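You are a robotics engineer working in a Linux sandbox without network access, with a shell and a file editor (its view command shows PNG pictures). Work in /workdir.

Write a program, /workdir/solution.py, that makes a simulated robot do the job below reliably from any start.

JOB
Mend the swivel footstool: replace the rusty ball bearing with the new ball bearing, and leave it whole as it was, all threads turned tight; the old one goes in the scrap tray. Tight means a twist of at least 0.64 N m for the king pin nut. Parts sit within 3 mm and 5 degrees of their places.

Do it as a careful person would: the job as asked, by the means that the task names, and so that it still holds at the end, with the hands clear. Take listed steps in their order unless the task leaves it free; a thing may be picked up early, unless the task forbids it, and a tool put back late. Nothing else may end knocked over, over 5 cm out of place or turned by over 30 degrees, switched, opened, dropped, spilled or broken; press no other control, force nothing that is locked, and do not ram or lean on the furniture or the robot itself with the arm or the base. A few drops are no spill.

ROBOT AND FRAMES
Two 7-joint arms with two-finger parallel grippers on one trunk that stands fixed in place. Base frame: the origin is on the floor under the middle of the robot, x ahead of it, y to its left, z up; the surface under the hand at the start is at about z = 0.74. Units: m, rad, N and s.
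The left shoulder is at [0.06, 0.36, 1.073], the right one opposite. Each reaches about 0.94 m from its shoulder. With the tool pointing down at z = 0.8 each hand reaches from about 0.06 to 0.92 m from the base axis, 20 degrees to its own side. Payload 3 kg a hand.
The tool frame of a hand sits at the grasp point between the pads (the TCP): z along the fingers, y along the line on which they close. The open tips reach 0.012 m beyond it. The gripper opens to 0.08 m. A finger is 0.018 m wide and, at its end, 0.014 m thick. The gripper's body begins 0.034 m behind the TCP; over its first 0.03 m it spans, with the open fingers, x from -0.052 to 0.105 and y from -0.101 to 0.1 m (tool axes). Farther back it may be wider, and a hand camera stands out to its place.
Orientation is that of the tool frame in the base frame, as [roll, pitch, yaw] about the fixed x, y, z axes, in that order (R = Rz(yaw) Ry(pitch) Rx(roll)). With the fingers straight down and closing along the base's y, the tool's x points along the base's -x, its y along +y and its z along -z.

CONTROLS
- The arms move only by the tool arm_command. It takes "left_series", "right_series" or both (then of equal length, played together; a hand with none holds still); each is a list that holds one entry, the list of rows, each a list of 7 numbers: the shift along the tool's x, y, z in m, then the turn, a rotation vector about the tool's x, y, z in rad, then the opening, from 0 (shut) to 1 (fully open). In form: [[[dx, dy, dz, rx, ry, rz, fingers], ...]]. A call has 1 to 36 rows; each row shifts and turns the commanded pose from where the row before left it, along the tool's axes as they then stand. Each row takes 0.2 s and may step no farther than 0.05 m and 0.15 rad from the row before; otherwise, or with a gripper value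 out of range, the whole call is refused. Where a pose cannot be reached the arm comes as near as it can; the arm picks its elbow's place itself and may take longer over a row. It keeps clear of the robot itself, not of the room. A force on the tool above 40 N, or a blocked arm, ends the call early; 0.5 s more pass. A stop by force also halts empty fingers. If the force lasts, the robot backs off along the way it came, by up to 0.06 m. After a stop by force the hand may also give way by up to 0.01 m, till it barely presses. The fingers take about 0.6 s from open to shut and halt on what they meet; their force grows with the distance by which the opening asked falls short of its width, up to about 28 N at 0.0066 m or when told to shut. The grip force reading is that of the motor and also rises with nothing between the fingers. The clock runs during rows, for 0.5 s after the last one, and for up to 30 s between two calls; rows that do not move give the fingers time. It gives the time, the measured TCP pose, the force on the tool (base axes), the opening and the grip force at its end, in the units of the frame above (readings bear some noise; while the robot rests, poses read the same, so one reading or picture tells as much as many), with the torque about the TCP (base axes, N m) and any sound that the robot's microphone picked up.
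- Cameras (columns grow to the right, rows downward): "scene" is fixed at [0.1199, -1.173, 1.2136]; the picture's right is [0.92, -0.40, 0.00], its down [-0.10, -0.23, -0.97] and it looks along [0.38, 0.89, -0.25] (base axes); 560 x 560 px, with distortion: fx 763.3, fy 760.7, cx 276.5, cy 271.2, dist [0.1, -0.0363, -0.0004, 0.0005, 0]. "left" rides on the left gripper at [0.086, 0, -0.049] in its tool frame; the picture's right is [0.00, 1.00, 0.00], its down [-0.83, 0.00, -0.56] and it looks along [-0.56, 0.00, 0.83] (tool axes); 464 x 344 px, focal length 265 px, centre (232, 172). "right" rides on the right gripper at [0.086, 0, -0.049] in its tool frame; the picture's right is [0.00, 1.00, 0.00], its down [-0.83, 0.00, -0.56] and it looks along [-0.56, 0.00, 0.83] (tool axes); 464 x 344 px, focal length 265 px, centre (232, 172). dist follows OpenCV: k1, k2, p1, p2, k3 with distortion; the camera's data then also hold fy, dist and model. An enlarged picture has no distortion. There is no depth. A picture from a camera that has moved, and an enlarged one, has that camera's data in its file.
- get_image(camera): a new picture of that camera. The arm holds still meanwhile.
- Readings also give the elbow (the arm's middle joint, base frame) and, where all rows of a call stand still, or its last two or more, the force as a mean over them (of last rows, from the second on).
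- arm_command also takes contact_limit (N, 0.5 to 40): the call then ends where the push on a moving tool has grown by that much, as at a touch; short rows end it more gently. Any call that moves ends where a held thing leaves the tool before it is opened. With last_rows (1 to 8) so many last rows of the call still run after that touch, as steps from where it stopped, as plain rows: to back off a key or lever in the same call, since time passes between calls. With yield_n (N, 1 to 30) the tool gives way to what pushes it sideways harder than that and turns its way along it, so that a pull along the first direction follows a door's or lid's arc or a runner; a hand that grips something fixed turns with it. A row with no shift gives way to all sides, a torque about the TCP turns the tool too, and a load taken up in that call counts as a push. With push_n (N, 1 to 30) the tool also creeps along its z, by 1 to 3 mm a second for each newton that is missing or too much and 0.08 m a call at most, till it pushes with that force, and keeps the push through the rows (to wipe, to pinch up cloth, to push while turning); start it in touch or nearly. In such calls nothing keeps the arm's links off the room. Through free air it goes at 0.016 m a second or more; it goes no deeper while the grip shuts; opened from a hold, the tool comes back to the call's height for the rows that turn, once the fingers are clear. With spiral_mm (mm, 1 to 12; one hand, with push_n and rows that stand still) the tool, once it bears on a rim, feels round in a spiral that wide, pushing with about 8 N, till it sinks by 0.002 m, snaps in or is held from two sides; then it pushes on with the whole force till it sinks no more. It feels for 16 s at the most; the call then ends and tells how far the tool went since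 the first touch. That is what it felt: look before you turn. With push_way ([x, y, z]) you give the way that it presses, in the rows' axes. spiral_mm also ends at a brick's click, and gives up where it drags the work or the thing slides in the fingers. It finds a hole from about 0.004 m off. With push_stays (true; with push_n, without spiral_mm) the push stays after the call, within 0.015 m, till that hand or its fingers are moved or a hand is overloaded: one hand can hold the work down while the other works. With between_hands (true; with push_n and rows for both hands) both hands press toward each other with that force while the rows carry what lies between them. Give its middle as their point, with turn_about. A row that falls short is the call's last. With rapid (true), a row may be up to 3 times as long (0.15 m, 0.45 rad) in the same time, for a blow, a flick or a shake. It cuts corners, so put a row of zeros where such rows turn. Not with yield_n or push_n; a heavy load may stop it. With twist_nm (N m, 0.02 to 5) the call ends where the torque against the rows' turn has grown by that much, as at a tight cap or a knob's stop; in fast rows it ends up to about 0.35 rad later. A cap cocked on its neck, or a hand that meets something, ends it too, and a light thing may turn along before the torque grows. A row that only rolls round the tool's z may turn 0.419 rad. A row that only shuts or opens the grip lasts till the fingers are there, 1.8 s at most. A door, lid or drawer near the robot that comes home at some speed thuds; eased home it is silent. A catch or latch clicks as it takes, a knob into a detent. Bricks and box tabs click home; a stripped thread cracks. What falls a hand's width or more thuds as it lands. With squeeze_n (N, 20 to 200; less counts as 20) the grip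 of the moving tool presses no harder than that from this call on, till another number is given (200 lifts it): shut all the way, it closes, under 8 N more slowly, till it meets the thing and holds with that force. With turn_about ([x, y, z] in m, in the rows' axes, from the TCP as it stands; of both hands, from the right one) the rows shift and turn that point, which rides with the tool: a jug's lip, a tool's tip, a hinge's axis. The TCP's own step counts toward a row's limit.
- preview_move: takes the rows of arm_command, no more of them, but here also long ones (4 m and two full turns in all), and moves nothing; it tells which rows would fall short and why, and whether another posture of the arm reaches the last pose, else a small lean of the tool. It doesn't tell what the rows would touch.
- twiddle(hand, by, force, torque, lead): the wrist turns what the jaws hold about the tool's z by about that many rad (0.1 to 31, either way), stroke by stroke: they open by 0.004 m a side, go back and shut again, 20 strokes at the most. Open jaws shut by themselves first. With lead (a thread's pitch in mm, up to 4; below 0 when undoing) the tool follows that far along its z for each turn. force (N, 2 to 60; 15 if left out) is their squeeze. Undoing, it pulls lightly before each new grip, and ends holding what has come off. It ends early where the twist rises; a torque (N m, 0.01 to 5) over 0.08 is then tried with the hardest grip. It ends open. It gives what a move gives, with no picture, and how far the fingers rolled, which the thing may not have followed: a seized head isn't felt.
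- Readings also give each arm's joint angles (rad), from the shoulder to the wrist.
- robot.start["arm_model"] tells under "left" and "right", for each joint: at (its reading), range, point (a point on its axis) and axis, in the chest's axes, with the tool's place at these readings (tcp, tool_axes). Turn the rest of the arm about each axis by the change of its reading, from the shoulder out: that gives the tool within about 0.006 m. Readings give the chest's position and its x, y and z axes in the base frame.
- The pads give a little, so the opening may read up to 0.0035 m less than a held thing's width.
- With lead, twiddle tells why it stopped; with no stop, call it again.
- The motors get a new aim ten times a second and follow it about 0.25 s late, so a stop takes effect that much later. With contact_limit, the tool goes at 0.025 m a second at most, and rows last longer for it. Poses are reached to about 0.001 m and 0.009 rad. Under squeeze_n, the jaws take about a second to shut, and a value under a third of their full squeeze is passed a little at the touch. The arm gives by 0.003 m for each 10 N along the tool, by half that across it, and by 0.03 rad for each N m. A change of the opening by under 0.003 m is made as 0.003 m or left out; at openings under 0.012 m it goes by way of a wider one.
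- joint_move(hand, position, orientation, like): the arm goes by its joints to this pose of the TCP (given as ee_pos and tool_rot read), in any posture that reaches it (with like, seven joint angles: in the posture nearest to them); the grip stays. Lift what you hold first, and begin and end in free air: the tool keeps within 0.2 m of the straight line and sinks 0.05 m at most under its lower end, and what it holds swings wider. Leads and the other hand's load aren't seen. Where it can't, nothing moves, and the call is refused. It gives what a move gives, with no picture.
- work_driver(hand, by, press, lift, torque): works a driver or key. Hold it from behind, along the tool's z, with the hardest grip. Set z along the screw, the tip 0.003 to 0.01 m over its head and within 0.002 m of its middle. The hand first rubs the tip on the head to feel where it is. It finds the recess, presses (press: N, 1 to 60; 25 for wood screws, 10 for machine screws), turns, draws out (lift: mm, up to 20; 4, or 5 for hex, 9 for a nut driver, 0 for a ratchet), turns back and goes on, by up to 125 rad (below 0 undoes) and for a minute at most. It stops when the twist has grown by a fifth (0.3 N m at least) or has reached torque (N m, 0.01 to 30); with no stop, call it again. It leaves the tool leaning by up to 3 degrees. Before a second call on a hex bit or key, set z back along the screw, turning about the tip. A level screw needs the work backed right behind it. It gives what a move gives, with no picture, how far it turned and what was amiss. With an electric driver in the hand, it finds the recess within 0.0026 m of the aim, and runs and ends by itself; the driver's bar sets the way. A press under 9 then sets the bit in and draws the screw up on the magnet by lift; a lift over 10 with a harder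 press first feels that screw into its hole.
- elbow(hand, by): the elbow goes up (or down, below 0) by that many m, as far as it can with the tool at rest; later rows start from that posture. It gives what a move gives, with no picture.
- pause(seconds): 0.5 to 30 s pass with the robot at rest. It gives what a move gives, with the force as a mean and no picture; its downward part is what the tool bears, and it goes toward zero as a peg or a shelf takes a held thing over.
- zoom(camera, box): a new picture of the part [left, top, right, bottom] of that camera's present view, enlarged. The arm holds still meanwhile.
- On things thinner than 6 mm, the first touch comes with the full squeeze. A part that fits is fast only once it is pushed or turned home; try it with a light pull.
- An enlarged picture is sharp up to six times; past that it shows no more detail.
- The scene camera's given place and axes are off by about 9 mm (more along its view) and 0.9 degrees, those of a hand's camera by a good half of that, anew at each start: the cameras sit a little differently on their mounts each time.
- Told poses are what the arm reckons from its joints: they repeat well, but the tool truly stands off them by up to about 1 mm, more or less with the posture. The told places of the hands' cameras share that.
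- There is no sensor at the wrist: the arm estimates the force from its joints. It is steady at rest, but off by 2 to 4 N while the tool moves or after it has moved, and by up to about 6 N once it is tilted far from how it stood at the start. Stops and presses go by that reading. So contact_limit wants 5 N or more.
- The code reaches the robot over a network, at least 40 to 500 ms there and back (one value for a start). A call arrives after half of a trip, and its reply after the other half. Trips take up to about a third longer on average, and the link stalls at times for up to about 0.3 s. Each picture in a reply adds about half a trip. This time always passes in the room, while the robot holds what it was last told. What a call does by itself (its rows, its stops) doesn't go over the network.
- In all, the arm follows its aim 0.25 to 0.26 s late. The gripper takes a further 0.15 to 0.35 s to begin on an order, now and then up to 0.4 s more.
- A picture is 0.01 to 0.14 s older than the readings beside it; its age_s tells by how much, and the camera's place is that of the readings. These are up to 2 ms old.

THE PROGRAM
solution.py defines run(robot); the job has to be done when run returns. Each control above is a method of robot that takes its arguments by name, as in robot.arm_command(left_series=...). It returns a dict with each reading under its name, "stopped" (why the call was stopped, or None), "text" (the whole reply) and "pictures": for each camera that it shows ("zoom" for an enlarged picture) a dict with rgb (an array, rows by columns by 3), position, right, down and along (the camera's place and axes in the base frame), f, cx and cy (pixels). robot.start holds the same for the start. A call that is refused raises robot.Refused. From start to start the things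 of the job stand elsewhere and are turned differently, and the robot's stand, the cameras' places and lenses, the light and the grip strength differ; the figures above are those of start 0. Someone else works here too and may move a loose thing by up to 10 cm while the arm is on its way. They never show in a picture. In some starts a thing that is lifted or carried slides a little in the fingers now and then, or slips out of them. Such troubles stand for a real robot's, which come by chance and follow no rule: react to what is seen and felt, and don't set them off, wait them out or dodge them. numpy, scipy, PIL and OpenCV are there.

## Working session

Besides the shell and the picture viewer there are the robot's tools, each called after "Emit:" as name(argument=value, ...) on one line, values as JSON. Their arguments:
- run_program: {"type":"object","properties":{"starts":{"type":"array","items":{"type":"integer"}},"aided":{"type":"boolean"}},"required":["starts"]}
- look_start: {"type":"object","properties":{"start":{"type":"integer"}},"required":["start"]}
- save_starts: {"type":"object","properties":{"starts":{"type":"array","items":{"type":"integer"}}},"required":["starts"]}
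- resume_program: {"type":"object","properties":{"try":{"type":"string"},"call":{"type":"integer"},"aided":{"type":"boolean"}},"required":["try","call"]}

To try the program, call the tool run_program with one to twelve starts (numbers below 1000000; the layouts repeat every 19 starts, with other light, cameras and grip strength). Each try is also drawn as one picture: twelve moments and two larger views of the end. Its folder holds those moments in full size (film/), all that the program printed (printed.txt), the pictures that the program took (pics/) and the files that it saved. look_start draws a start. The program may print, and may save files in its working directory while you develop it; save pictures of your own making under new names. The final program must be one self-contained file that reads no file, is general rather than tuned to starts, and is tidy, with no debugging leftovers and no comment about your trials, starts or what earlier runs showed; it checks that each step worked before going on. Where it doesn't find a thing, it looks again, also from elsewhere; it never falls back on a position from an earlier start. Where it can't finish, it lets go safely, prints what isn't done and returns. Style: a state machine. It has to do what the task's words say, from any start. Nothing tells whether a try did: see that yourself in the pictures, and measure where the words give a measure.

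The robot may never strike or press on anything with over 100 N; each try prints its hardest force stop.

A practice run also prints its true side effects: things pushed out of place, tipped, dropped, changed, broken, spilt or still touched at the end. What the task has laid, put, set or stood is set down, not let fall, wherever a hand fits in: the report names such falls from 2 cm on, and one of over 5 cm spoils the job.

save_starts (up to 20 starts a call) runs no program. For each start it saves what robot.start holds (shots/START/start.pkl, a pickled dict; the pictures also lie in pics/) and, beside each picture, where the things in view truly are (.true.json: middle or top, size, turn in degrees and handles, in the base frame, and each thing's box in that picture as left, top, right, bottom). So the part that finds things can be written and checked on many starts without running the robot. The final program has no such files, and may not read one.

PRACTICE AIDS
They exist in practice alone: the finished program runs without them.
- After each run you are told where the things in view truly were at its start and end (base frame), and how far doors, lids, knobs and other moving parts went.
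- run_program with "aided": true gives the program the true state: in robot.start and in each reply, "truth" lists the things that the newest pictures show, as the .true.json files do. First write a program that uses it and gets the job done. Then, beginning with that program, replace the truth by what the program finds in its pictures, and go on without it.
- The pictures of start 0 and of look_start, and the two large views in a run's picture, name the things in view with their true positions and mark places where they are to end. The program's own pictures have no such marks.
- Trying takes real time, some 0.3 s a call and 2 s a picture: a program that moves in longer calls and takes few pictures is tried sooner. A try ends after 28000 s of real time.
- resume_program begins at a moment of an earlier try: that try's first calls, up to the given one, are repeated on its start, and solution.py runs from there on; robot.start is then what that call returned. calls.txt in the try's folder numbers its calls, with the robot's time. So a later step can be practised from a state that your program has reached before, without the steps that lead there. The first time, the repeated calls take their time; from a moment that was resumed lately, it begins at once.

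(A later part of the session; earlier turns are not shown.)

```bash
cd /workdir; cat src/p5_bench.py | sed -n 1,420p
```

```text
# ---------------------------------------------------------------- finding and handling

PIN_TOP = 0.884
TIPS = 0.012
TIP_GAP = 0.0016
HAND_RADIUS, FOREARM_RADIUS = 0.115, 0.07
HAND_OUTLINE = [(x, side * y, 0) for side in (-1, 1)
                for x, y in ((0.052, 0.03), (0.032, 0.1), (-0.032, 0.1), (-0.105, 0.03))]
YAWS = np.arange(-pi, pi, pi / 6)
LEDGES = (TABLE, TABLE + 0.035, TABLE + 0.125)
FAIR, SURE = 0.45, 0.55

# How far a pose may stray from the expected one: along x, y, z, and about them.
UPRIGHT = [0.01, 0.01, 0.0001, 0.001, 0.001, 0.1]
LYING = [0.01, 0.01, 0.0015, 0.01, 0.01, 0.1]
ROUGHLY = [0.01, 0.01, 0.008, 0.02, 0.02, 0.1]
ASKEW = [0.015, 0.015, 0.015, 0.15, 0.15, 0.15]
IN_HAND = [0.005, 0.001, 0.003, 0.01, 0.1, 0.03]
PIVOTED = [0.005, 0.001, 0.0001, 0.01, 0.1, 0.03]


class Stuck(Exception):
    """The job cannot go on."""


def tip_height(hand, opening):
    """The height of the fingertips' lowest corner."""
    corners = list(product((-0.009, 0.009), (-opening / 2 - 0.014, opening / 2 + 0.014), [-TIPS]))
    return transform(hand, corners)[:, 2].min()


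def off_table(hand, opening):
    """This pose, raised as far as it takes to keep the fingertips off the table."""
    return raised(hand, max(0.0, TABLE + TIP_GAP - tip_height(hand, opening)))


def hand_room(hand, width, opening, points):
    """The least gap to the table or these points, for a hand that comes in along its axis and shuts to this width."""
    x, y, z = transform(inverse(hand), points).T
    parts = ((-0.01, 0.01, width / 2 or -1, opening / 2 + 0.016, -TIPS),
             (-0.011, 0.011, -1, opening / 2 + 0.035, 0.015),
             (-0.033, 0.033, -1, 0.1, 0.034), (-0.105, 0.052, -1, 0.035, 0.034))
    gaps = [np.max([back - x, x - front, inner - abs(y), abs(y) - outer, bottom - z], axis=0).min(initial=1.0)
            for back, front, inner, outer, bottom in parts]
    return min(*gaps, transform(hand @ pose(z=0.034), HAND_OUTLINE)[:, 2].min() - TABLE - 0.004)


class Bench:
    """The two arms, the things on the table, and the ways to find and move them."""

    def __init__(self, robot):
        self.robot = robot
        self.arms = []
        self.left, self.right = Arm(robot, "left", self.arms), Arm(robot, "right", self.arms)
        self.table = TableMap()
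        self.stool = None
        self.lookouts = [(arm, pose(x, y, 1.08, 0, radians(pitch))) for arm, x, y, pitch in (
            (self.left, 0.48, 0.36, 34), (self.left, 0.68, 0.28, 26),
            (self.right, 0.48, -0.16, 34), (self.right, 0.68, -0.14, 26))]

        leaning = [(tilt, 0) for tilt in (15, 30, 45, 60, 80)]
        self.seat = Thing("seat", SEAT, 0.046, 0.002, 2 * pi, [(0, 0.12)], seated=0.025, detail=SLOTS,
                          grips=[pose(z=-0.008, yaw=yaw) for yaw in (0, pi)], width=0.030, standoff=0.11,
                          tumbles=product((12, 25, 38, 52), range(0, 180, 20)))
        self.nut = Thing("nut", NUT, 0.0082, 0.0004, pi / 3, [(0, 0.04)], seated=0.0,
                         grips=[pose(z=0.005, yaw=pi / 6)], width=0.017, standoff=0.045, tumbles=[(30, 0), (90, 0)])
        self.cross = Thing("cross", CROSS, 0.008, 0.0012, pi / 2, [(0, 0.095)], seated=-0.009, standoff=0.1,
                           grips=[pose(z=0.005, yaw=(k + 0.5) * pi / 2) for k in range(4)], width=0.052,
                           tumbles=product((12, 25, 40, 55), (0, 30, 60)))
        self.ring = Thing("ring", RING, 0.009, 0.0007, 0, [(0, 0.057)], seated=-0.017,
                          grips=[pose(z=0.0042)], width=0.056, tumbles=leaning)
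        self.rusty, self.new = (Thing(name, BEARING, 0.009, 0.0007, 0, [(0, 0.054)], seated=-0.027,
                                      grips=[pose(z=0.0042)], width=0.050, tumbles=leaning)
                                for name in ("rusty bearing", "new bearing"))
        self.spanner = Spanner()
        self.tray = Thing("tray", TRAY, 0.025, 0.0015, pi, [(0, 0.085)])
        self.pin = Thing("king pin", PIN, 0.0, 0.0003, 0, [(0, 0.12)], seated=0.0)
        self.base = Thing("base", FEET, 0.03, 0.002, pi / 2, [(0, 0.14)])
        self.things = [self.seat, self.nut, self.cross, self.ring, self.rusty, self.new, self.spanner, self.tray,
                       self.pin]

    # ---- getting about

    def other(self, arm):
        return self.right if arm is self.left else self.left

    def holder(self, thing):
        return next((arm for arm in self.arms if arm.load is thing), None)

    def dangles(self, arm):
        """Tells whether the hand holds the spanner by a mere pinch, from which it may swing down."""
        return arm.load is self.spanner and arm.makeshift

    def hang(self, arm):
        """How far the hand and its load may reach down under the TCP."""
        if self.dangles(arm):
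            return 0.85 * np.abs(transform(arm.held, arm.load.shape.points)).max()
        return arm.aim[2, 3] - arm.load.lowest(arm.aim @ arm.held) if arm.load else TIPS

    def safe_height(self, arm):
        """The height at which the hand and its load pass over everything on the table."""
        tops = [thing.points()[:, 2].max() for thing in self.things if thing.place is not None]
        return max([PIN_TOP, *tops]) + self.hang(arm) + 0.039

    def travel(self, arm, goal):
        """Goes up, across above everything on the table, and down to the goal."""
        height = self.safe_height(arm)
        if distance(arm.aim, goal) > 0.03 or angle_between(arm.aim, goal) > 0.3 or arm.fell_short:
            arm.rise_to(height)
            if arm.is_twisted() or arm.fell_short:
                arm.unwind()
            arm.swing_over(arm.drawn_in(raised(goal, max(0.0, height - goal[2, 3]))))
        if np.linalg.norm(to_twist(inverse(arm.aim) @ goal)) > 0.005 or (not arm.load and
                                                                         abs(arm.width - arm.opening) > 0.004):
            self.approach(arm, goal)
            arm.aim = arm.pose

    def approach(self, arm, goal):
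        """Goes straight to the goal; low down beside the stool, it goes slowly and stops at a touch."""
        if self.stool is None or goal[2, 3] > PIN_TOP - 0.02 or not 0.02 < distance(goal, self.stool) < 0.21:
            arm.go(goal)
        elif arm.play(arm.route(goal, 0.005), contact_limit=12.0):
            raise Setback(f"the {arm.side} hand met something on its way down")

    def park(self, arm):
        rest = pose(0.44, math.copysign(0.48, arm.shoulder[1]), 1.06)
        if distance(arm.aim, rest) > 0.02:
            self.travel(arm, rest)

    def use(self, arm, goal):
        """Brings an arm to the goal, with the other one out of its way."""
        self.park(self.other(arm))
        self.travel(arm, goal)

    def over(self, arm, point, height, roll=0.0):
        """The hand's pose straight over a point, with its wrist rolled this far from the middle."""
        return pose(*point[:2], point[2] + height, bearing_to(arm.shoulder, point) + roll)

    # ---- room on the table

    def lying(self, but=None):
        return [thing for thing in self.things if thing.place is not None and not thing.on_stool and thing is not but]

    def is_askew(self, thing):
        """Tells whether a loose thing leans, or lies on top of another."""
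        return not thing.on_stool and (tilt_of(thing.place) > 0.01
                                       or thing.place[2, 3] > TABLE + thing.height + 0.001)

    def obstacles(self, but):
        """Points on the stool's base and on all the other things whose places are known."""
        others = [thing for thing in self.things if thing.place is not None and thing is not but]
        return np.vstack([transform(pose(*self.stool[:3, 3], yaw_of(self.base.place)), BASE_BODY),
                          *(transform(thing.place, SEAT_BODY) for thing in others if thing is self.seat),
                          *(thing.points() for thing in others)])

    def headroom(self, but=None):
        """The distance from points to whatever may stand tall enough to meet a lowered hand."""
        low = self.table.bare | self.table.low
        low &= ~self.table.within(self.stool[:3, 3], 0.115 if self.seat.on_stool else 0.09)
        if self.seat in self.lying(but):
            low &= ~self.table.under(self.seat)
        return self.table.clearance(low)

    def rate_hands(self, arm, hands, thing, width, opening, stretch=0.7):
        """A cost for each pose of the hand at the thing: low where it has room, endless where it cannot go."""
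        headroom, obstacles, own = self.headroom(thing), self.obstacles(thing), thing.points()
        nearest, wrist_room = KDTree(obstacles).query, self.table.wrist_room()
        costs = np.full(len(hands), np.inf)
        for index, hand in enumerate(hands):
            above = hand @ pose(z=thing.standoff)
            way_in = [hand] + [raised(above, rise) for rise in np.arange(0.0, max(0.01, 0.99 - above[2, 3]), 0.03)]
            if not (tilt_of(hand) < radians(56) and arm.reaches(hand, stretch)
                    and arm.reaches(way_in[-1], stretch + 0.012) and wrist_room(above)):
                continue
            cost = 0.1 * abs(arm.roll(hand)) + 3 * tilt_of(hand)
            cost += sum(angle_between(hand, failed) < radians(25) and distance(hand, failed) < 0.04
                        for failed in thing.failed_grips)
            if not thing.on_stool:
                room = min(nearest(arm.forearm(hand))[0].min() - FOREARM_RADIUS,
                           hand_room(hand, width, opening, own[np.linalg.norm(own - hand[:3, 3], axis=1) > 0.045]),
                           *(hand_room(stop, width, opening, obstacles) for stop in [raised(hand, 0.03), *way_in]))
                if room < -0.001 or tip_height(hand, opening) < TABLE - 0.003:
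                    continue
                cost += 150 * max(0.0, 0.008 - room)
            if hand[2, 3] < TABLE + 0.08:
                cost += 40 * max(0.0, 0.04 - headroom(transform(hand, HAND_OUTLINE)).min())
            costs[index] = cost
        return costs

    def free_spot(self, thing, holder, taker):
        """A bare place on the table where one arm can lay the thing and another, or it, can take it up.

        A place with ample room and easy reach is preferred to one that merely serves.
        """
        free = self.table.bare & ~self.table.within(self.stool[:3, 3], 0.15)
        for other in self.lying(thing):
            free &= ~self.table.under(other)
        space, headroom = self.table.clearance(free), self.headroom(thing)
        aside = (-0.25, 0.3) if thing is self.seat else (-0.12, 0.18)
        wish = self.stool[:2, 3] + aside if holder is taker is self.left else np.array([0.46, 0.0])
        points = self.table.points[::3, ::3].reshape(-1, 3)
        points = points[space(points) > 0.04]
        cramped = np.maximum(0.0, 0.42 - np.linalg.norm((points - holder.shoulder)[:, :2], axis=1))
        points = points[np.argsort(np.linalg.norm(points[:, :2] - wish, axis=1) + 4 * cramped)]

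        def serves(arm, hand, stretch):
            return arm.reaches(hand, stretch, 0.4) and headroom(transform(hand, HAND_OUTLINE)).min() > 0.02

        for room, gap, stretch in ((0.09, 0.01, 0.68), (0.06, 0.0, 0.695)):
            for point, roll in product(points[headroom(points) > room], sorted(YAWS, key=abs)):
                laid = self.over(holder, point, 0.0, roll) @ holder.held
                place = pose(*laid[:2, 3], TABLE + thing.height, yaw_of(laid))
                if (all(space(transform(place, (x, 0, 0))) > radius + gap for x, radius in thing.footprint)
                        and serves(holder, place @ inverse(holder.held), stretch)
                        and any(serves(taker, turned @ grip, stretch)
                                for turned in thing.alike(place) for grip in thing.grips)):
                    return place
        raise Stuck(f"there is no free place for the {thing.name}")

    # ---- looking

    def sight(self, arm, thing, guess, reach=0.01, span=0.08, spread=LYING, shape=None, heights=(0.0,), least=SURE):
        """Looks for the thing close to a guess, from where the hand is now."""
        view = arm.look(surroundings(shape or thing.shape, guess, reach))
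        cell = max(thing.cell, view.pixel_size(guess[:3, 3]))
        guesses = [guess @ pose(z=height, yaw=turn) for turn in thing.turns(cell, span) for height in heights]
        found = locate(view, shape or thing.shape, guesses, reach, cell, spread)
        if shape is None and found.quality > 0.4:
            found = self.right_way_round(thing, found, cell, spread)
        log("sight", arm.side, thing.name, fmt(found.place), "q%.2f" % found.quality, "off", np.round(1000 * (found.place - guess)[:3, 3], 1), DBG.true(thing.name))  #dbg
        return found if found.quality >= least and self.has_its_colour(thing, found) else None

    def right_way_round(self, thing, found, cell, spread):
        """The seat's two ends look nearly alike, and so do the spanner's two faces: takes the better fit."""
        if thing is self.seat:
            shape, guess = thing.shape, found.place @ pose(yaw=pi)
        elif thing is self.spanner:
            shape, guess = carried(thing.shape, MIRROR), found.place
        else:
            return found
        other = locate(found.edges.view, shape, [guess @ pose(yaw=turn) for turn in (-0.02, 0, 0.02)],
                       0.008, cell, spread)
        log("other way", thing.name, "%.2f against %.2f" % (other.quality, found.quality))  #dbg
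        if other.quality < found.quality + 0.04:
            return found
        if thing is self.spanner:
            thing.turn_over()
        return other

    def has_its_colour(self, thing, found):
        """Tells the round parts apart: the old bearing is brown, the new one golden, the ring grey."""
        if thing not in (self.ring, self.rusty, self.new):
            return True
        view = found.edges.view
        face = tint(view.sample(view.project(transform(found.place, arc(22.5e-3, 24)[0]))))
        red, blue = np.median(face, axis=0) - np.median(view.camera.table_tints, axis=0)
        brown = red > max(0.25, -0.8 * blue)
        log("tint", thing.name, "%.2f %.2f" % (red, blue))  #dbg
        return brown if thing is self.rusty else not brown and (blue < -0.12 if thing is self.new else blue > -0.4)

    def lies_free(self, thing, place):
        """Tells whether the thing is seen about flat on the table, with nothing near that could prop it up."""
        if self.stool is None or thing.on_stool or tilt_of(place) > radians(12):
            return False
        nearest = KDTree(self.obstacles(thing)[:, :2]).query
        return (abs(transform(place, thing.shape.points.mean(0) * [1, 1, 0])[2] - TABLE - thing.height) < 0.012
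                and all(nearest(transform(place, (x, 0, 0))[:2])[0] > radius for x, radius in thing.footprint))

    def note(self, thing, place):
        """Notes a thing's pose; if it lies flat on the table as far as can be told, it is taken to do so."""
        flat = pose(*place[:2, 3], TABLE + thing.height, yaw_of(place))
        rise = transform(place - flat, thing.shape.points)[:, 2]
        if (abs(rise.mean()) < 0.003 and np.ptp(rise) < 0.008 and tilt_of(place) < radians(15)
                or self.lies_free(thing, place)):
            thing.place = flat
        else:
            thing.place = level(place) if thing.on_stool else place

    def confirm(self, arm, thing):
        """Makes sure that the thing is still where it was, and notes its exact place."""
        found = self.sight(arm, thing, thing.place, 0.015, least=FAIR if self.is_askew(thing) else SURE)
        if not found:
            thing.lose(thing.place)
            raise Setback(f"the {thing.name} is not where it was")
        turn = 0.0 if thing.period else yaw_of(inverse(found.place) @ thing.place)
        self.note(thing, found.place @ pose(yaw=turn))

    def tiles(self, arm, thing):
        """Nine overlapping parts of the camera's view, each as a picture and a point in its middle."""
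        camera, whole = arm.camera, arm.look() if thing.cell > 0.0005 else None
        for corner in product(range(3), repeat=2):
            corner = np.array(corner) * camera.size // 4
            view = whole or arm.look_into([*corner.tolist(), *(corner + camera.size // 2).tolist()])
            yield view, transform(view.pose(), [*((corner + camera.size / 4 - camera.centre) / camera.focal), 1])

    def strewn(self, tiles, thing, rests):
        """For each tile its picture, these poses of the thing in its middle, and how far round them it reaches."""
        centred = pose(*-thing.shape.points.mean(0)[:2])
        for view, middle in tiles:
            guesses = [pose(*view.at_height(middle, rest[2, 3])[:2]) @ rest @ centred for rest in rests]
            yield view, guesses, 0.27 * (view.pose()[2, 3] - rests[0][2, 3])

    def candidates(self, thing, regions, spread):
        """The three best fits of the thing round the guesses of these regions, each at another place."""
        cell, centre = 2.5 * thing.cell, thing.shape.points.mean(0)
        apart = 0.3 * np.ptp(thing.shape.points[:, 0])
        matches = []
        for view, guesses, reach in regions:
            guesses = [guess for guess in guesses if view.faces(thing.shape, guess) > 0.35]
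            if guesses:
                matches += [(*found, view) for found in match(view, thing.shape, guesses, reach, cell, pose())]
        fits, spots = [], np.zeros((0, 3))
        for score, guess, view in sorted(matches, key=lambda found: -found[0]):
            spot = view.at_height(transform(guess, centre), TABLE)
            if score < 0.3 or len(fits) == 40:
                break
            if (np.linalg.norm(spots - spot, axis=1) < apart).sum() < 5 and not self.is_taken(view, spot, thing):
                fit = refine(view, thing.shape, guess, cell, spread)
                fits.append(refine(view, thing.shape, fit.place, max(thing.cell, view.pixel_size(spot)), spread))
                spots = np.vstack([spots, spot])
        order = sorted(range(len(fits)), key=lambda index: -fits[index].quality)
        log("candidates", thing.name, [(fmt(fits[index].place), round(float(fits[index].quality), 2)) for index in order[:2]])  #dbg
        return [fits[index] for rank, index in enumerate(order) if fits[index].quality > 0.35
                and not (np.linalg.norm(spots[order[:rank]] - spots[index], axis=1) < apart).any()][:3]

    def is_taken(self, view, spot, thing):
        """Tells whether a round part is looked for where the stool's cup or another round part is seen."""
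        if thing.period or thing.on_stool:
            return False
        known = [other.place[:3, 3] for other in (self.ring, self.rusty, self.new) if other.place is not None]
        if self.stool is not None:
            known.append(self.stool[:3, 3] - [0, 0, 0.036])
        return any(np.linalg.norm(view.at_height(point, TABLE) - spot) < 0.01 for point in known)

    def scan(self, arm, thing):
        """Searches the camera's whole view for a thing that lies level, on the table or in its place on the stool."""
        ground = PIN_TOP + thing.seated - thing.height if thing.on_stool else TABLE
        rests = [raised(rest, ground) for rest in thing.flat_rests(2.5 * thing.cell)]
        for fit in self.candidates(thing, self.strewn(self.tiles(arm, thing), thing, rests), ROUGHLY):
            found = self.sight(arm, thing, fit.place, 0.006, 0.03, ROUGHLY)
            if found:
                thing.place = pose(*found.place[:2, 3], ground + thing.height, yaw_of(found.place))
                self.table.low |= self.table.under(thing, 0.09 if thing.on_stool else 0.01)
                return True
        return False

    def scan_fallen(self, arm, thing):
        """Searches the camera's whole view for a thing that may lie flat, lean, or lie on top of another."""
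        tiles, cell = list(self.tiles(arm, thing)), 2.5 * thing.cell
        flat, view = thing.flat_rests(cell), tiles[0][0]
        propped = [pose(*self.stool[:2, 3], TABLE) @ rest for rest in thing.propped_rests(cell)]
        tipped = [raised(rest, ledge) for ledge in LEDGES for rest in flat + thing.tipped_rests(cell)
                  if ledge == TABLE or tilt_of(rest) < radians(20)]

        def found_in(regions, spread, least):
            for fit in self.candidates(thing, regions, spread):
                found = self.sight(arm, thing, fit.place, 0.006, 0.03, spread, least=least)
                place = self.cross_check(arm, thing, found) if found else None
                if place is not None:
                    self.note(thing, place)
                    self.table.low |= self.table.under(thing, 0.01)
                    return True
            return False

        return (found_in(self.strewn(tiles, thing, [raised(rest, TABLE) for rest in flat]), ROUGHLY, 0.7)
                or found_in([(view, propped, 0.05)], ASKEW, SURE)
                or (thing is self.spanner and self.scan_edgewise(view))
                or found_in([*self.strewn(tiles, thing, tipped), (view, propped, 0.05)], ASKEW, FAIR))

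    def usable(self, arm, stands):
        """Those of these places to look from where the arm has reach and room."""
        room, wrist_room = self.table.room(), self.table.wrist_room()

        def is_roomy(stand):
            return room(stand[:3, 3]) > HAND_RADIUS or (self.stool is not None and distance(stand, self.stool) < 0.2)

        return [stand for stand in stands
                if arm.reaches(stand) and is_roomy(stand) and wrist_room(stand) and not arm.is_barred(stand)]

    def stands_round(self, arm, point, back, yaws):
        """Usable poses in which the hand's camera looks down and inward at a point."""
        return self.usable(arm, [pose(*point[:2], 1.05, yaw) @ pose(-back, pitch=radians(24)) for yaw in yaws])

    def look_from(self, arm, stand):
        """Takes the camera to a stand; one that the arm does not get to is not tried again."""
        arm.barred.append(stand)
        self.use(arm, stand)
        arm.barred.pop()

    def cross_check(self, arm, thing, first):
        """Looks at a fallen thing from a second place; gives the pose on which both views agree, or None."""
        start, shape = arm.aim, thing.shape
        middle = transform(first.place, shape.points.mean(0))

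        def eye(hand):
            return (hand @ arm.camera.place())[:3, 3]

        def squareness(hand):
            return (eye(hand) - middle) @ first.place[:3, 2] / np.linalg.norm(eye(hand) - middle)

        if not self.can_rest(thing, first.place, 0.03):
            return None
        if first.quality > 0.8 and self.lies_free(thing, first.place):
            return first.place
        stands = [stand for back in (0.03, 0.1, 0.17) for stand in self.stands_round(arm, middle, back, YAWS)
                  if np.linalg.norm(eye(stand) - eye(start)) > 0.08]
        if not stands:
            return first.place if first.quality > 0.7 else None
        self.look_from(arm, max(stands, key=squareness))
        second = self.sight(arm, thing, first.place, 0.015, 0.06, ASKEW, shape, least=FAIR)
        if second:
            place, edge_sets = second.place, [first.edges, second.edges]
            for softness, reach in ((8.0, 1.5), (2.0, 1.0), (1.0, 0.6)):
                place = solve(edge_sets, place, second.place, ASKEW, softness)
                edge_sets = [find_edges(edges.view, shape, place, reach * thing.cell) for edges in edge_sets]
            qualities = [edges.quality for edges in edge_sets]
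            log("both views", fmt(place), np.array(qualities), "low %.1f" % (1000 * (thing.lowest(place) - TABLE)))  #dbg
            if min(qualities) > 0.35 and max(qualities) > SURE and self.can_rest(thing, place, 0.006):
                return place
            apart = np.linalg.norm((first.place - second.place)[:3, 2:], axis=0)
```

```bash
cd /workdir; cat src/p5_bench.py | sed -n 420,800p
```

```text
            apart = np.linalg.norm((first.place - second.place)[:3, 2:], axis=0)
            if min(first.quality, second.quality) > 0.7 and (apart < (0.1, 0.007)).all():
                return second.place
        self.travel(arm, start)
        return None

    def can_rest(self, thing, place, slack):
        """Tells whether the thing would lie over open table in this pose, and not below it."""
        return thing.lowest(place) > TABLE - slack and self.table.is_open(transform(place, thing.shape.points))

    def scan_edgewise(self, view):
        """Looks for the spanner standing on edge, when it shows as a mere streak of nearly its length."""
        for points in view.streaks(TABLE + 0.025):
            middle = points.mean(0)
            axes = np.linalg.svd(points - middle, full_matrices=False)[2]
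            along, across = axes[:2] @ (points - middle).T
            if 0.165 < np.ptp(along) < 0.225 and np.median(np.abs(across)) < 0.0023 and self.table.is_open(points):
                self.spanner.stand_on_edge(*middle[:2], TABLE + 0.014, bearing_to((0, 0), axes[0]))
                log("edgewise", fmt(self.spanner.place), middle * 1000, np.ptp(along), DBG.true("spanner"))  #dbg
                return True
        return False

    def search_stands(self, thing):
        """Places to search from: round the stool or the spot where the thing was last seen, then all over."""
        if thing.last_seen is not None:
            if self.stool is not None and distance(thing.last_seen, self.stool) < 0.15:
                yaws = bearing_to(thing.last_seen[:3, 3], self.stool[:3, 3]) + np.radians([0, 70, -70, 140, -140])
                yield from ((self.left, stand) for stand in self.stands_round(self.left, self.stool[:3, 3], 0.07, yaws))
            for shift in ((0, 0), (-0.14, 0), (0, 0.2), (0, -0.2), (0.14, 0)):
                target = np.r_[thing.last_seen[:2, 3] + shift, 1.05]
                arm = min(self.arms, key=lambda arm: np.linalg.norm(target - arm.shoulder) + 0.2 * bool(arm.load))
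                stands = [self.over(arm, point, 0.0) @ pose(pitch=radians(24))
                          for point in np.linspace(target, (0.5, 0.1, 1.05), 10)]
                yield from ((arm, stand) for stand in self.usable(arm, stands)[:1])
        for shift, (arm, lookout) in product(((0, 0), (-0.03, 0.1), (-0.03, -0.1)), self.lookouts):
            if not arm.is_barred(stand := pose(*shift) @ lookout):
                yield arm, stand

    def search(self, thing):
        """Searches for a thing whose place is not known; one that was on the stool may have fallen off.

        After a failed grip the search begins elsewhere, since the view may have misled.
        """
        may_fall = bool(thing.tumbles) and self.stool is not None
        stands, first = list(self.search_stands(thing)), len(thing.failed_grips)
        for arm, stand in stands[first:] + stands[:first]:
            if not arm.load:
                arm.opening = arm.FULL_OPENING
            self.look_from(arm, stand)
            if (self.scan_fallen if may_fall and not thing.on_stool else self.scan)(arm, thing):
                return
        if not (may_fall and thing.on_stool):
            raise Stuck(f"the {thing.name} is nowhere to be seen")
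        thing.on_stool = False
        self.search(thing)

    def calibrate(self, arm, thing, shape, stands, height_spread):
        """Finds how the camera sits on the hand, from views of one thing taken from all round it."""
        camera, edge_sets, place = arm.camera, [], thing.place
        spread = [0.05, 0.05, height_spread, 0.003, 0.003, 0.2]
        reach, heights = (0.004, (0.0,)) if camera.calibrated else (0.02, (-0.007, 0.0, 0.007))
        for roll, back, height in stands:
            middle = transform(place, shape.points.mean(0) * [1, 1, 0])
            hand = self.over(arm, middle, height, radians(roll)) @ pose(back)
            if arm.reaches(hand):
                arm.go(hand) if edge_sets else self.use(arm, hand)
                found = self.sight(arm, thing, place, reach, 0.04, ROUGHLY, shape, heights)
                if found:
                    edge_sets.append(found.edges)
                    for softness in (30, 8, 2):
                        place = solve(edge_sets, place, thing.place, spread, softness, camera)
        if len(edge_sets) >= 4:
            edge_sets = [find_edges(edges.view, shape, place, thing.cell) for edges in edge_sets]
            place = solve(edge_sets, place, thing.place, spread, 1.0, camera)
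        log("calibrated", arm.side, camera.mount * 1000, fmt(place), [round(float(e.quality), 2) for e in edge_sets])  #dbg
        if len(edge_sets) < 4 or np.median([edges.quality for edges in edge_sets]) < 0.35:
            camera.mount = camera.expected_mount
            thing.lose(thing.place)
            raise Setback(f"the views of the {thing.name} do not agree")
        camera.calibrated, camera.expected_mount = True, camera.mount
        camera.mount_spread = np.array([0.001] * 3 + [0.004] * 3)
        self.note(thing, place)

    def sight_load(self, arm):
        """The pose of the thing in hand, in the hand's frame, or None if it is not to be seen."""
        thing = arm.load
        shape = carried(thing.detail, arm.held)
        view = arm.look(surroundings(shape, arm.pose, 0.006))
        spread, slides = (PIVOTED, [0.0]) if thing is self.spanner else (IN_HAND, np.arange(-0.006, 0.003, 0.002))
        for drops, pitches in (([0.0], [0]), (slides, range(-24, 25, 3))):
            guesses = [view.hand @ pose(z=drop, pitch=radians(pitch)) for drop in drops for pitch in pitches]
            found = locate(view, shape, guesses, 0.007, min(thing.cell, 0.0007), spread, min(len(guesses), 8))
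            if found.quality > 0.8:
                break
        slide = inverse(view.hand) @ found.place
        log("grip", thing.name, fmt(slide @ arm.held), "q%.2f" % found.quality, "slide", np.round(1000 * slide[:3, 3], 1), "%.1f°" % math.degrees(to_twist(slide)[4]), "w", arm.width, DBG.true(thing.name))  #dbg
        return slide @ arm.held if found.quality >= 0.4 else None

    def check_grip(self, arm):
        """Notes how the thing sits in the fingers, since it may have slid; tells whether it was seen."""
        held = self.sight_load(arm)
        if held is not None:
            arm.held = held
            if arm.load is not self.spanner:
                arm.midline = float(np.clip(held[1, 3], -0.003, 0.003))
        return held is not None

    # ---- taking and laying down

    def plan_grip(self, arm, thing, grips, goals=None):
        """The thing's pose and the one of these grips with which the arm takes it best, and reaches the goals."""
        options = [(place, grip) for grip in grips if all(arm.reaches(goal @ grip) for goal in goals or ())
                   for place in thing.alike(thing.place)]
        costs = self.rate_hands(arm, [place @ grip for place, grip in options], thing, thing.width,
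                                min(thing.width + 0.018, arm.FULL_OPENING))
        return options[costs.argmin()] if np.isfinite(costs).any() else None

    def plan_taking(self, arm, thing, goals):
        """Which hand takes the thing up and how: this one if it can, with a proper grip rather than a makeshift."""
        for grips, taker in product((thing.grips, thing.makeshift_grips()), (arm, self.other(arm))):
            plan = self.plan_grip(taker, thing, grips, goals if taker is arm and grips is thing.grips else None)
            if plan:
                return taker, *plan
        return None

    def take(self, arm, thing, place, grip):
        """Looks at the thing once more from close by, and grips it."""
        thing.failed_grips.append(place @ grip)
        arm.opening = min(thing.width + 0.018, arm.FULL_OPENING)
        self.use(arm, place @ grip @ pose(z=thing.standoff))
        thing.place = place
        self.confirm(arm, thing)
        if angle_between(thing.place, place) > radians(10):
            arm.go(raised(arm.aim, 0.02))
            return
        hand = arm.gripping(thing.place, grip) @ pose(z=-0.002 if self.is_askew(thing) else 0.0)
        depth = 0.025 if thing is self.seat else thing.height + 0.006
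        self.lower_fingers(arm, thing, off_table(hand, arm.opening), depth)
        self.shut_fingers(arm, thing, thing.place, thing.width - 0.004, thing.width + 0.005)
        arm.makeshift = not any(np.allclose(grip, proper) for proper in thing.grips)

    def plan_pinch(self):
        """The best pinch across the spanner, however it lies: the arm, its pose, and the grip that this amounts to."""
        spanner, plans = self.spanner, []
        yaw = bearing_to((0, 0), spanner.place[:3, 0])
        for arm, along, way, shallow in product(self.arms, np.linspace(0.006, -0.194, 21), (0, pi), (0.0, 0.006)):
            point = transform(spanner.place, (along, 0, 0))
            hands = [off_table(pose(*point, yaw + way, radians(lean)) @ pose(z=shallow), 0.0)
                     for lean in range(-32, 33, 8)]
            costs = self.rate_hands(arm, hands, spanner, 0.0, spanner.width_at(along) + 0.014, 0.712)
            costs += 100 * (shallow + max(0.0, along)) + 8 * abs(along - spanner.MIDDLE)
            plans += [(cost, arm, hand, pose(along, yaw=way))
                      for cost, hand in zip(costs, hands) if np.isfinite(cost) and not arm.load]
        return min(plans, key=lambda plan: plan[0])[1:] if plans else None

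    def pinch(self, arm, hand, grip):
        """Lifts the spanner out of a tight spot by a pinch, which only serves to lay it out in the open."""
        spanner, place, width = self.spanner, self.spanner.place, self.spanner.width_at(grip[0, 3])
        log("pinch", arm.side, fmt(hand), "along %.0f" % (1000 * grip[0, 3]), "of", fmt(place))  #dbg
        spanner.failed_grips.append(hand)
        arm.opening = width + 0.014
        self.use(arm, hand @ pose(z=spanner.standoff))
        spanner.lose(place)
        self.lower_fingers(arm, spanner, hand, 0.035, 0.02)
        self.shut_fingers(arm, spanner, place, spanner.least_width, width + 0.004)
        arm.makeshift = True
        self.lift(arm)
        arm.held = inverse(grip)

    def lower_fingers(self, arm, thing, hand, depth, slack=0.0035):
        """Lowers the open fingers round the thing by this depth, or by this much less if they meet something."""
        self.approach(arm, hand @ pose(z=depth))
        arm.trim(hand @ pose(z=depth), 0.0007)
        for _ in range(2):
            touched = arm.feel(-hand[:3, 2] * arm.short_of(hand), 6.0, 0.0012)
            if not touched or arm.short_of(hand) < 0.0035:
                break
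        log("lowered", touched, "%.1f" % (1000 * arm.short_of(hand)), "tips %.1f" % (1000 * (tip_height(arm.pose, arm.opening) - TABLE)))  #dbg
        if touched and arm.short_of(hand) > slack:
            arm.go(arm.aim @ pose(z=0.04))
            raise Setback(f"the fingers came down on top of the {thing.name}")
        if touched:
            arm.go(arm.pose @ pose(z=0.0012))

    def shut_fingers(self, arm, thing, place, least, most):
        """Shuts the fingers on the thing at this place; it is in hand if they stop between these widths."""
        held, opening = inverse(arm.pose) @ place, arm.opening
        arm.set_fingers(0.0)
        log("closed on", thing.name, arm.width, arm.squeeze, fmt(held), arm.force)  #dbg
        if not least < arm.width < most:
            arm.set_fingers(opening)
            arm.go(arm.aim @ pose(z=thing.standoff))
            raise Setback(f"the fingers missed the {thing.name}")
        arm.load, arm.held = thing, held
        thing.place, thing.failed_grips = place, []
        if thing.home is None:
            thing.home = place

    def lift(self, arm):
        """Draws the thing just gripped straight up, off the table or the king pin."""
        thing = arm.load
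        top = arm.pose[2, 3] + (0.025 + max(0.0, thing.height - thing.seated) if thing.on_stool else 0.033)
        for _ in range(4):
            if not arm.feel_to(top, 15.0, 0.004):
                was_loose, place = not thing.on_stool, self.table.under(thing)
                thing.place, thing.on_stool = None, False
                if was_loose:
                    self.table.bare |= place & self.table.low
                    self.carry_clear(arm)
                return
        arm.go(raised(thing.place @ inverse(arm.held), 0.001), 0.002)
        self.release(arm)
        raise Setback(f"the {thing.name} does not come away")

    def carry_clear(self, arm):
        """Brings a fallen thing out from under the top of the stool."""
        points = transform(arm.aim, np.vstack([transform(arm.held, arm.load.shape.points), HAND_OUTLINE]))
        gap = np.linalg.norm(points[points[:, 2] < PIN_TOP - 0.015, :2] - self.stool[:2, 3], axis=1).min(initial=1.0)
        if gap < 0.1:
            outward = pose(yaw=bearing_to(self.stool[:3, 3], arm.aim[:3, 3]))[:3, 0]
            arm.play(arm.route(arm.drawn_in(pose(*outward * (0.1 - gap)) @ arm.aim), 0.005), contact_limit=15.0)

    def release(self, arm):
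        """Opens the fingers and draws the hand up to where it sees the thing."""
        thing, arm.load = arm.load, None
        thing.place = level(arm.pose @ arm.held)
        arm.set_fingers(max(thing.width, arm.width) + 0.012)
        arm.go(raised(arm.aim, 0.02), 0.007)
        arm.go(raised(arm.aim, thing.standoff - 0.02))

    def set_down(self, arm, place):
        """Lays the thing in hand at the place, lowering it until it is borne or the fingertips are all but down."""
        thing = arm.load
        self.use(arm, raised(place @ inverse(arm.held), 0.04))
        self.check_grip(arm)
        hand = place @ inverse(arm.held)
        slack = tip_height(hand, thing.width) - (place[2, 3] - thing.height) - TIP_GAP + 0.0005
        arm.go(raised(hand, 0.012))
        for _ in range(3):
            touched = arm.feel_to(hand[2, 3] - min(slack, 0.012), 6.0, 0.0015)
            if not touched or arm.pose[2, 3] < hand[2, 3] + 0.003:
                break
        log("set down", thing.name, touched, "%.1f" % (1000 * (arm.pose[2, 3] - hand[2, 3])), fmt(place))  #dbg
        if arm.pose[2, 3] > hand[2, 3] + 0.009 if touched else slack > 0.012:
            self.table.bare &= ~self.table.within(place[:3, 3], 0.06)
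            arm.go(raised(hand, 0.04))
            raise Setback(f"the {thing.name} finds no rest there")
        self.release(arm)
        thing.place[2, 3] = place[2, 3]
        self.confirm(arm, thing)

    def lay_out(self, arm, place):
        """Lays the spanner down from a pinch, on an arc round its far end; if held by its faces, it is tipped over."""
        hand = place @ inverse(arm.held)
        far = max((transform(place, self.spanner.shape.points * [1, 0, 0]) - hand[:3, 3])[:, :2], key=np.linalg.norm)
        self.use(arm, arm.drawn_in(pose(*far, np.linalg.norm(far) + 0.04) @ hand))
        _peek(self, arm)  #dbg
        arm.feel((0, 0, -0.045), step=0.004)
        height = arm.pose[2, 3] - hand[2, 3]
        arm.play([arm.drawn_in(pose(*far * (1 - math.cos(angle)), height * math.sin(angle)) @ hand)
                  for angle in np.linspace(pi / 2, 0.2, 35)], contact_limit=15.0)
        log("arc", "%.0f of %.0f" % (1000 * height, 1000 * np.linalg.norm(far)), fmt(arm.pose), arm.force)  #dbg
        hand = off_table(hand @ rolled(radians(20) if arm.width < 0.012 else 0.0), arm.width + 0.012)
        for _ in range(3):
            touched = arm.play(arm.route(hand, 0.004), contact_limit=10.0)
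            log("laid out", touched, fmt(arm.pose), fmt(hand), arm.width, arm.force)  #dbg
            if not touched or arm.short_of(hand) < 0.02:
                break
        self.release(arm)
        self.spanner.lose(place @ pose(self.spanner.MIDDLE))

    def put_aside(self, arm, taker=None):
        place = self.free_spot(arm.load, arm, taker or arm)
        self.lay_out(arm, place) if self.dangles(arm) else self.set_down(arm, place)

    def ways_out(self, thing):
        """The shifts that bring a thing into the open, best first; one that stands on edge is tipped over."""
        points, others = thing.points()[::2, :2], KDTree(self.obstacles(thing)[:, :2])
        ways, lengths = [pose(yaw=yaw)[:3, 0] for yaw in np.arange(0, 2 * pi, pi / 12)], (0.03, 0.05, 0.08)
        if tilt_of(thing.place) > radians(72):
            ways, lengths = [way for way in ways if abs(way @ thing.place[:3, 2]) > 0.85], (0.03,)

        def worth(shift):
            gaps = [np.minimum(others.query(points + share * shift[:2])[0], 0.06) for share in (0.3, 0.65, 1.0)]
            remote = np.linalg.norm(points.mean(0) + shift[:2] - (0.5, 0.2))
            return np.mean(gaps) + np.min(gaps, axis=1).mean() - 0.3 * max(0.25, remote)

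        return sorted((way * length for way in ways for length in lengths), key=worth, reverse=True)

    def plan_drag(self, thing):
        """The arm, the pose in which its shut fingertips rest on the thing, and the shift to drag it by."""
        points = thing.points()
        middle = points.mean(0)
        radii = np.linalg.norm(points - middle, axis=1)
        rim = points[radii > 0.5 * radii.max()]
        spots = middle + 0.7 * (rim[::len(rim) // 12] - middle)
        options = []
        for arm in (arm for arm in self.arms if not arm.load):
            hands = [self.over(arm, spot, TIPS + 0.002, roll) @ pose(pitch=radians(lean))
                     for spot in spots for roll in YAWS for lean in (0, -18, 25, -35)]
            costs = self.rate_hands(arm, hands, thing, 0.0, 0.0, 0.712)
            options += [(cost, arm, hand) for cost, hand in zip(costs, hands) if np.isfinite(cost)]
        for shift in self.ways_out(thing):
            across = np.cross(shift, [0, 0, 1]) / np.linalg.norm(shift)
            plans = [(cost + 30 * abs((hand[:3, 3] - middle) @ across), arm, hand)
                     for cost, arm, hand in options if arm.reaches(pose(*shift) @ hand, 0.712)]
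            if plans:
                return *min(plans, key=lambda plan: plan[0])[1:], shift
        raise Stuck(f"the {thing.name} is out of reach")

    def drag(self, thing):
        """Presses the shut fingertips on a thing that they cannot get round, and draws it into the open."""
        arm, hand, shift = self.plan_drag(thing)
        points = thing.points()
        log("drag", thing.name, fmt(thing.place), arm.side, fmt(hand), shift * 1000)  #dbg
        near = points[np.linalg.norm(points[:, :2] - hand[:2, 3], axis=1) < 0.035]
        thing.failed_grips.append(hand)
        arm.opening = 0.0
        self.use(arm, hand @ pose(z=thing.standoff))
        thing.lose(thing.place)
        self.approach(arm, hand @ pose(z=near[:, 2].max(initial=hand[2, 3] - TIPS) + TIPS + 0.008 - hand[2, 3]))
        beyond = np.clip(tip_height(hand, 0.0) - TABLE - 0.003, 0.006, 0.025)
        if arm.feel(-hand[:3, 2] * (arm.short_of(hand) + beyond), 6.0, 0.0015):
            log("pressed", fmt(arm.pose), arm.force)  #dbg
            arm.play(arm.route(pose(*shift) @ arm.aim, 0.003), push_n=8.0, contact_limit=20.0)
            log("dragged", fmt(arm.pose), arm.force)  #dbg
            thing.last_seen, thing.failed_grips = pose(*shift) @ thing.last_seen, []
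        arm.go(arm.aim @ pose(z=thing.standoff), 0.01)

    def carrier(self, thing, places):
        """An arm that can lay the thing at one of the places, and the first such place."""
        for arm in sorted(self.arms, key=lambda arm: arm.load is not thing):
            grips = [inverse(arm.held)] if arm.load is thing else thing.grips
            for place in places:
                if any(arm.reaches(place @ grip) and arm.reaches(raised(place @ grip, 0.2)) for grip in grips):
                    return arm, place
        raise Stuck(f"the place for the {thing.name} is out of reach")

    def fetch(self, arm, thing, goals=None, lift=True):
        """Gets the thing into this hand; from out of its reach it comes by way of a nearer spot."""
        for _ in range(12):
            holder = self.holder(thing)
            if holder is arm and not arm.makeshift and all(
                    arm.reaches(goal @ inverse(arm.held), 0.71, 0.05) for goal in goals or ()):
                return
            if holder:
                self.put_aside(holder, arm)
            elif arm.load:
                self.put_aside(arm)
            elif thing.place is None:
                self.search(thing)
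            else:
                self.pick_up(arm, thing, goals, lift)
        raise Setback(f"the {thing.name} has not come to hand")

    def pick_up(self, arm, thing, goals=None, lift=True):
        """Takes the thing with this hand or else the other.

        Where neither gets a grip on it, the spanner is pinched, a loose cross that is in the way comes off,
        or the thing is dragged clear.
        """
        plan, failures = self.plan_taking(arm, thing, goals), len(thing.failed_grips)
        if plan and (thing.on_stool or failures < (2 if thing is self.spanner else 3)):
            taker, place, grip = plan
            self.take(taker, thing, place, grip)
            if taker.load and (lift or not thing.on_stool):
                self.lift(taker)
        elif thing.on_stool:
            raise Stuck(f"the {thing.name} is out of reach")
        elif thing is self.spanner and failures < 5 and (plan := self.plan_pinch()):
            self.pinch(*plan)
        elif self.cross.on_stool and not self.nut.on_stool and distance(thing.place, self.stool) < 0.17:
            self.pick_up(self.left, self.cross)
        else:
            self.drag(thing)
```

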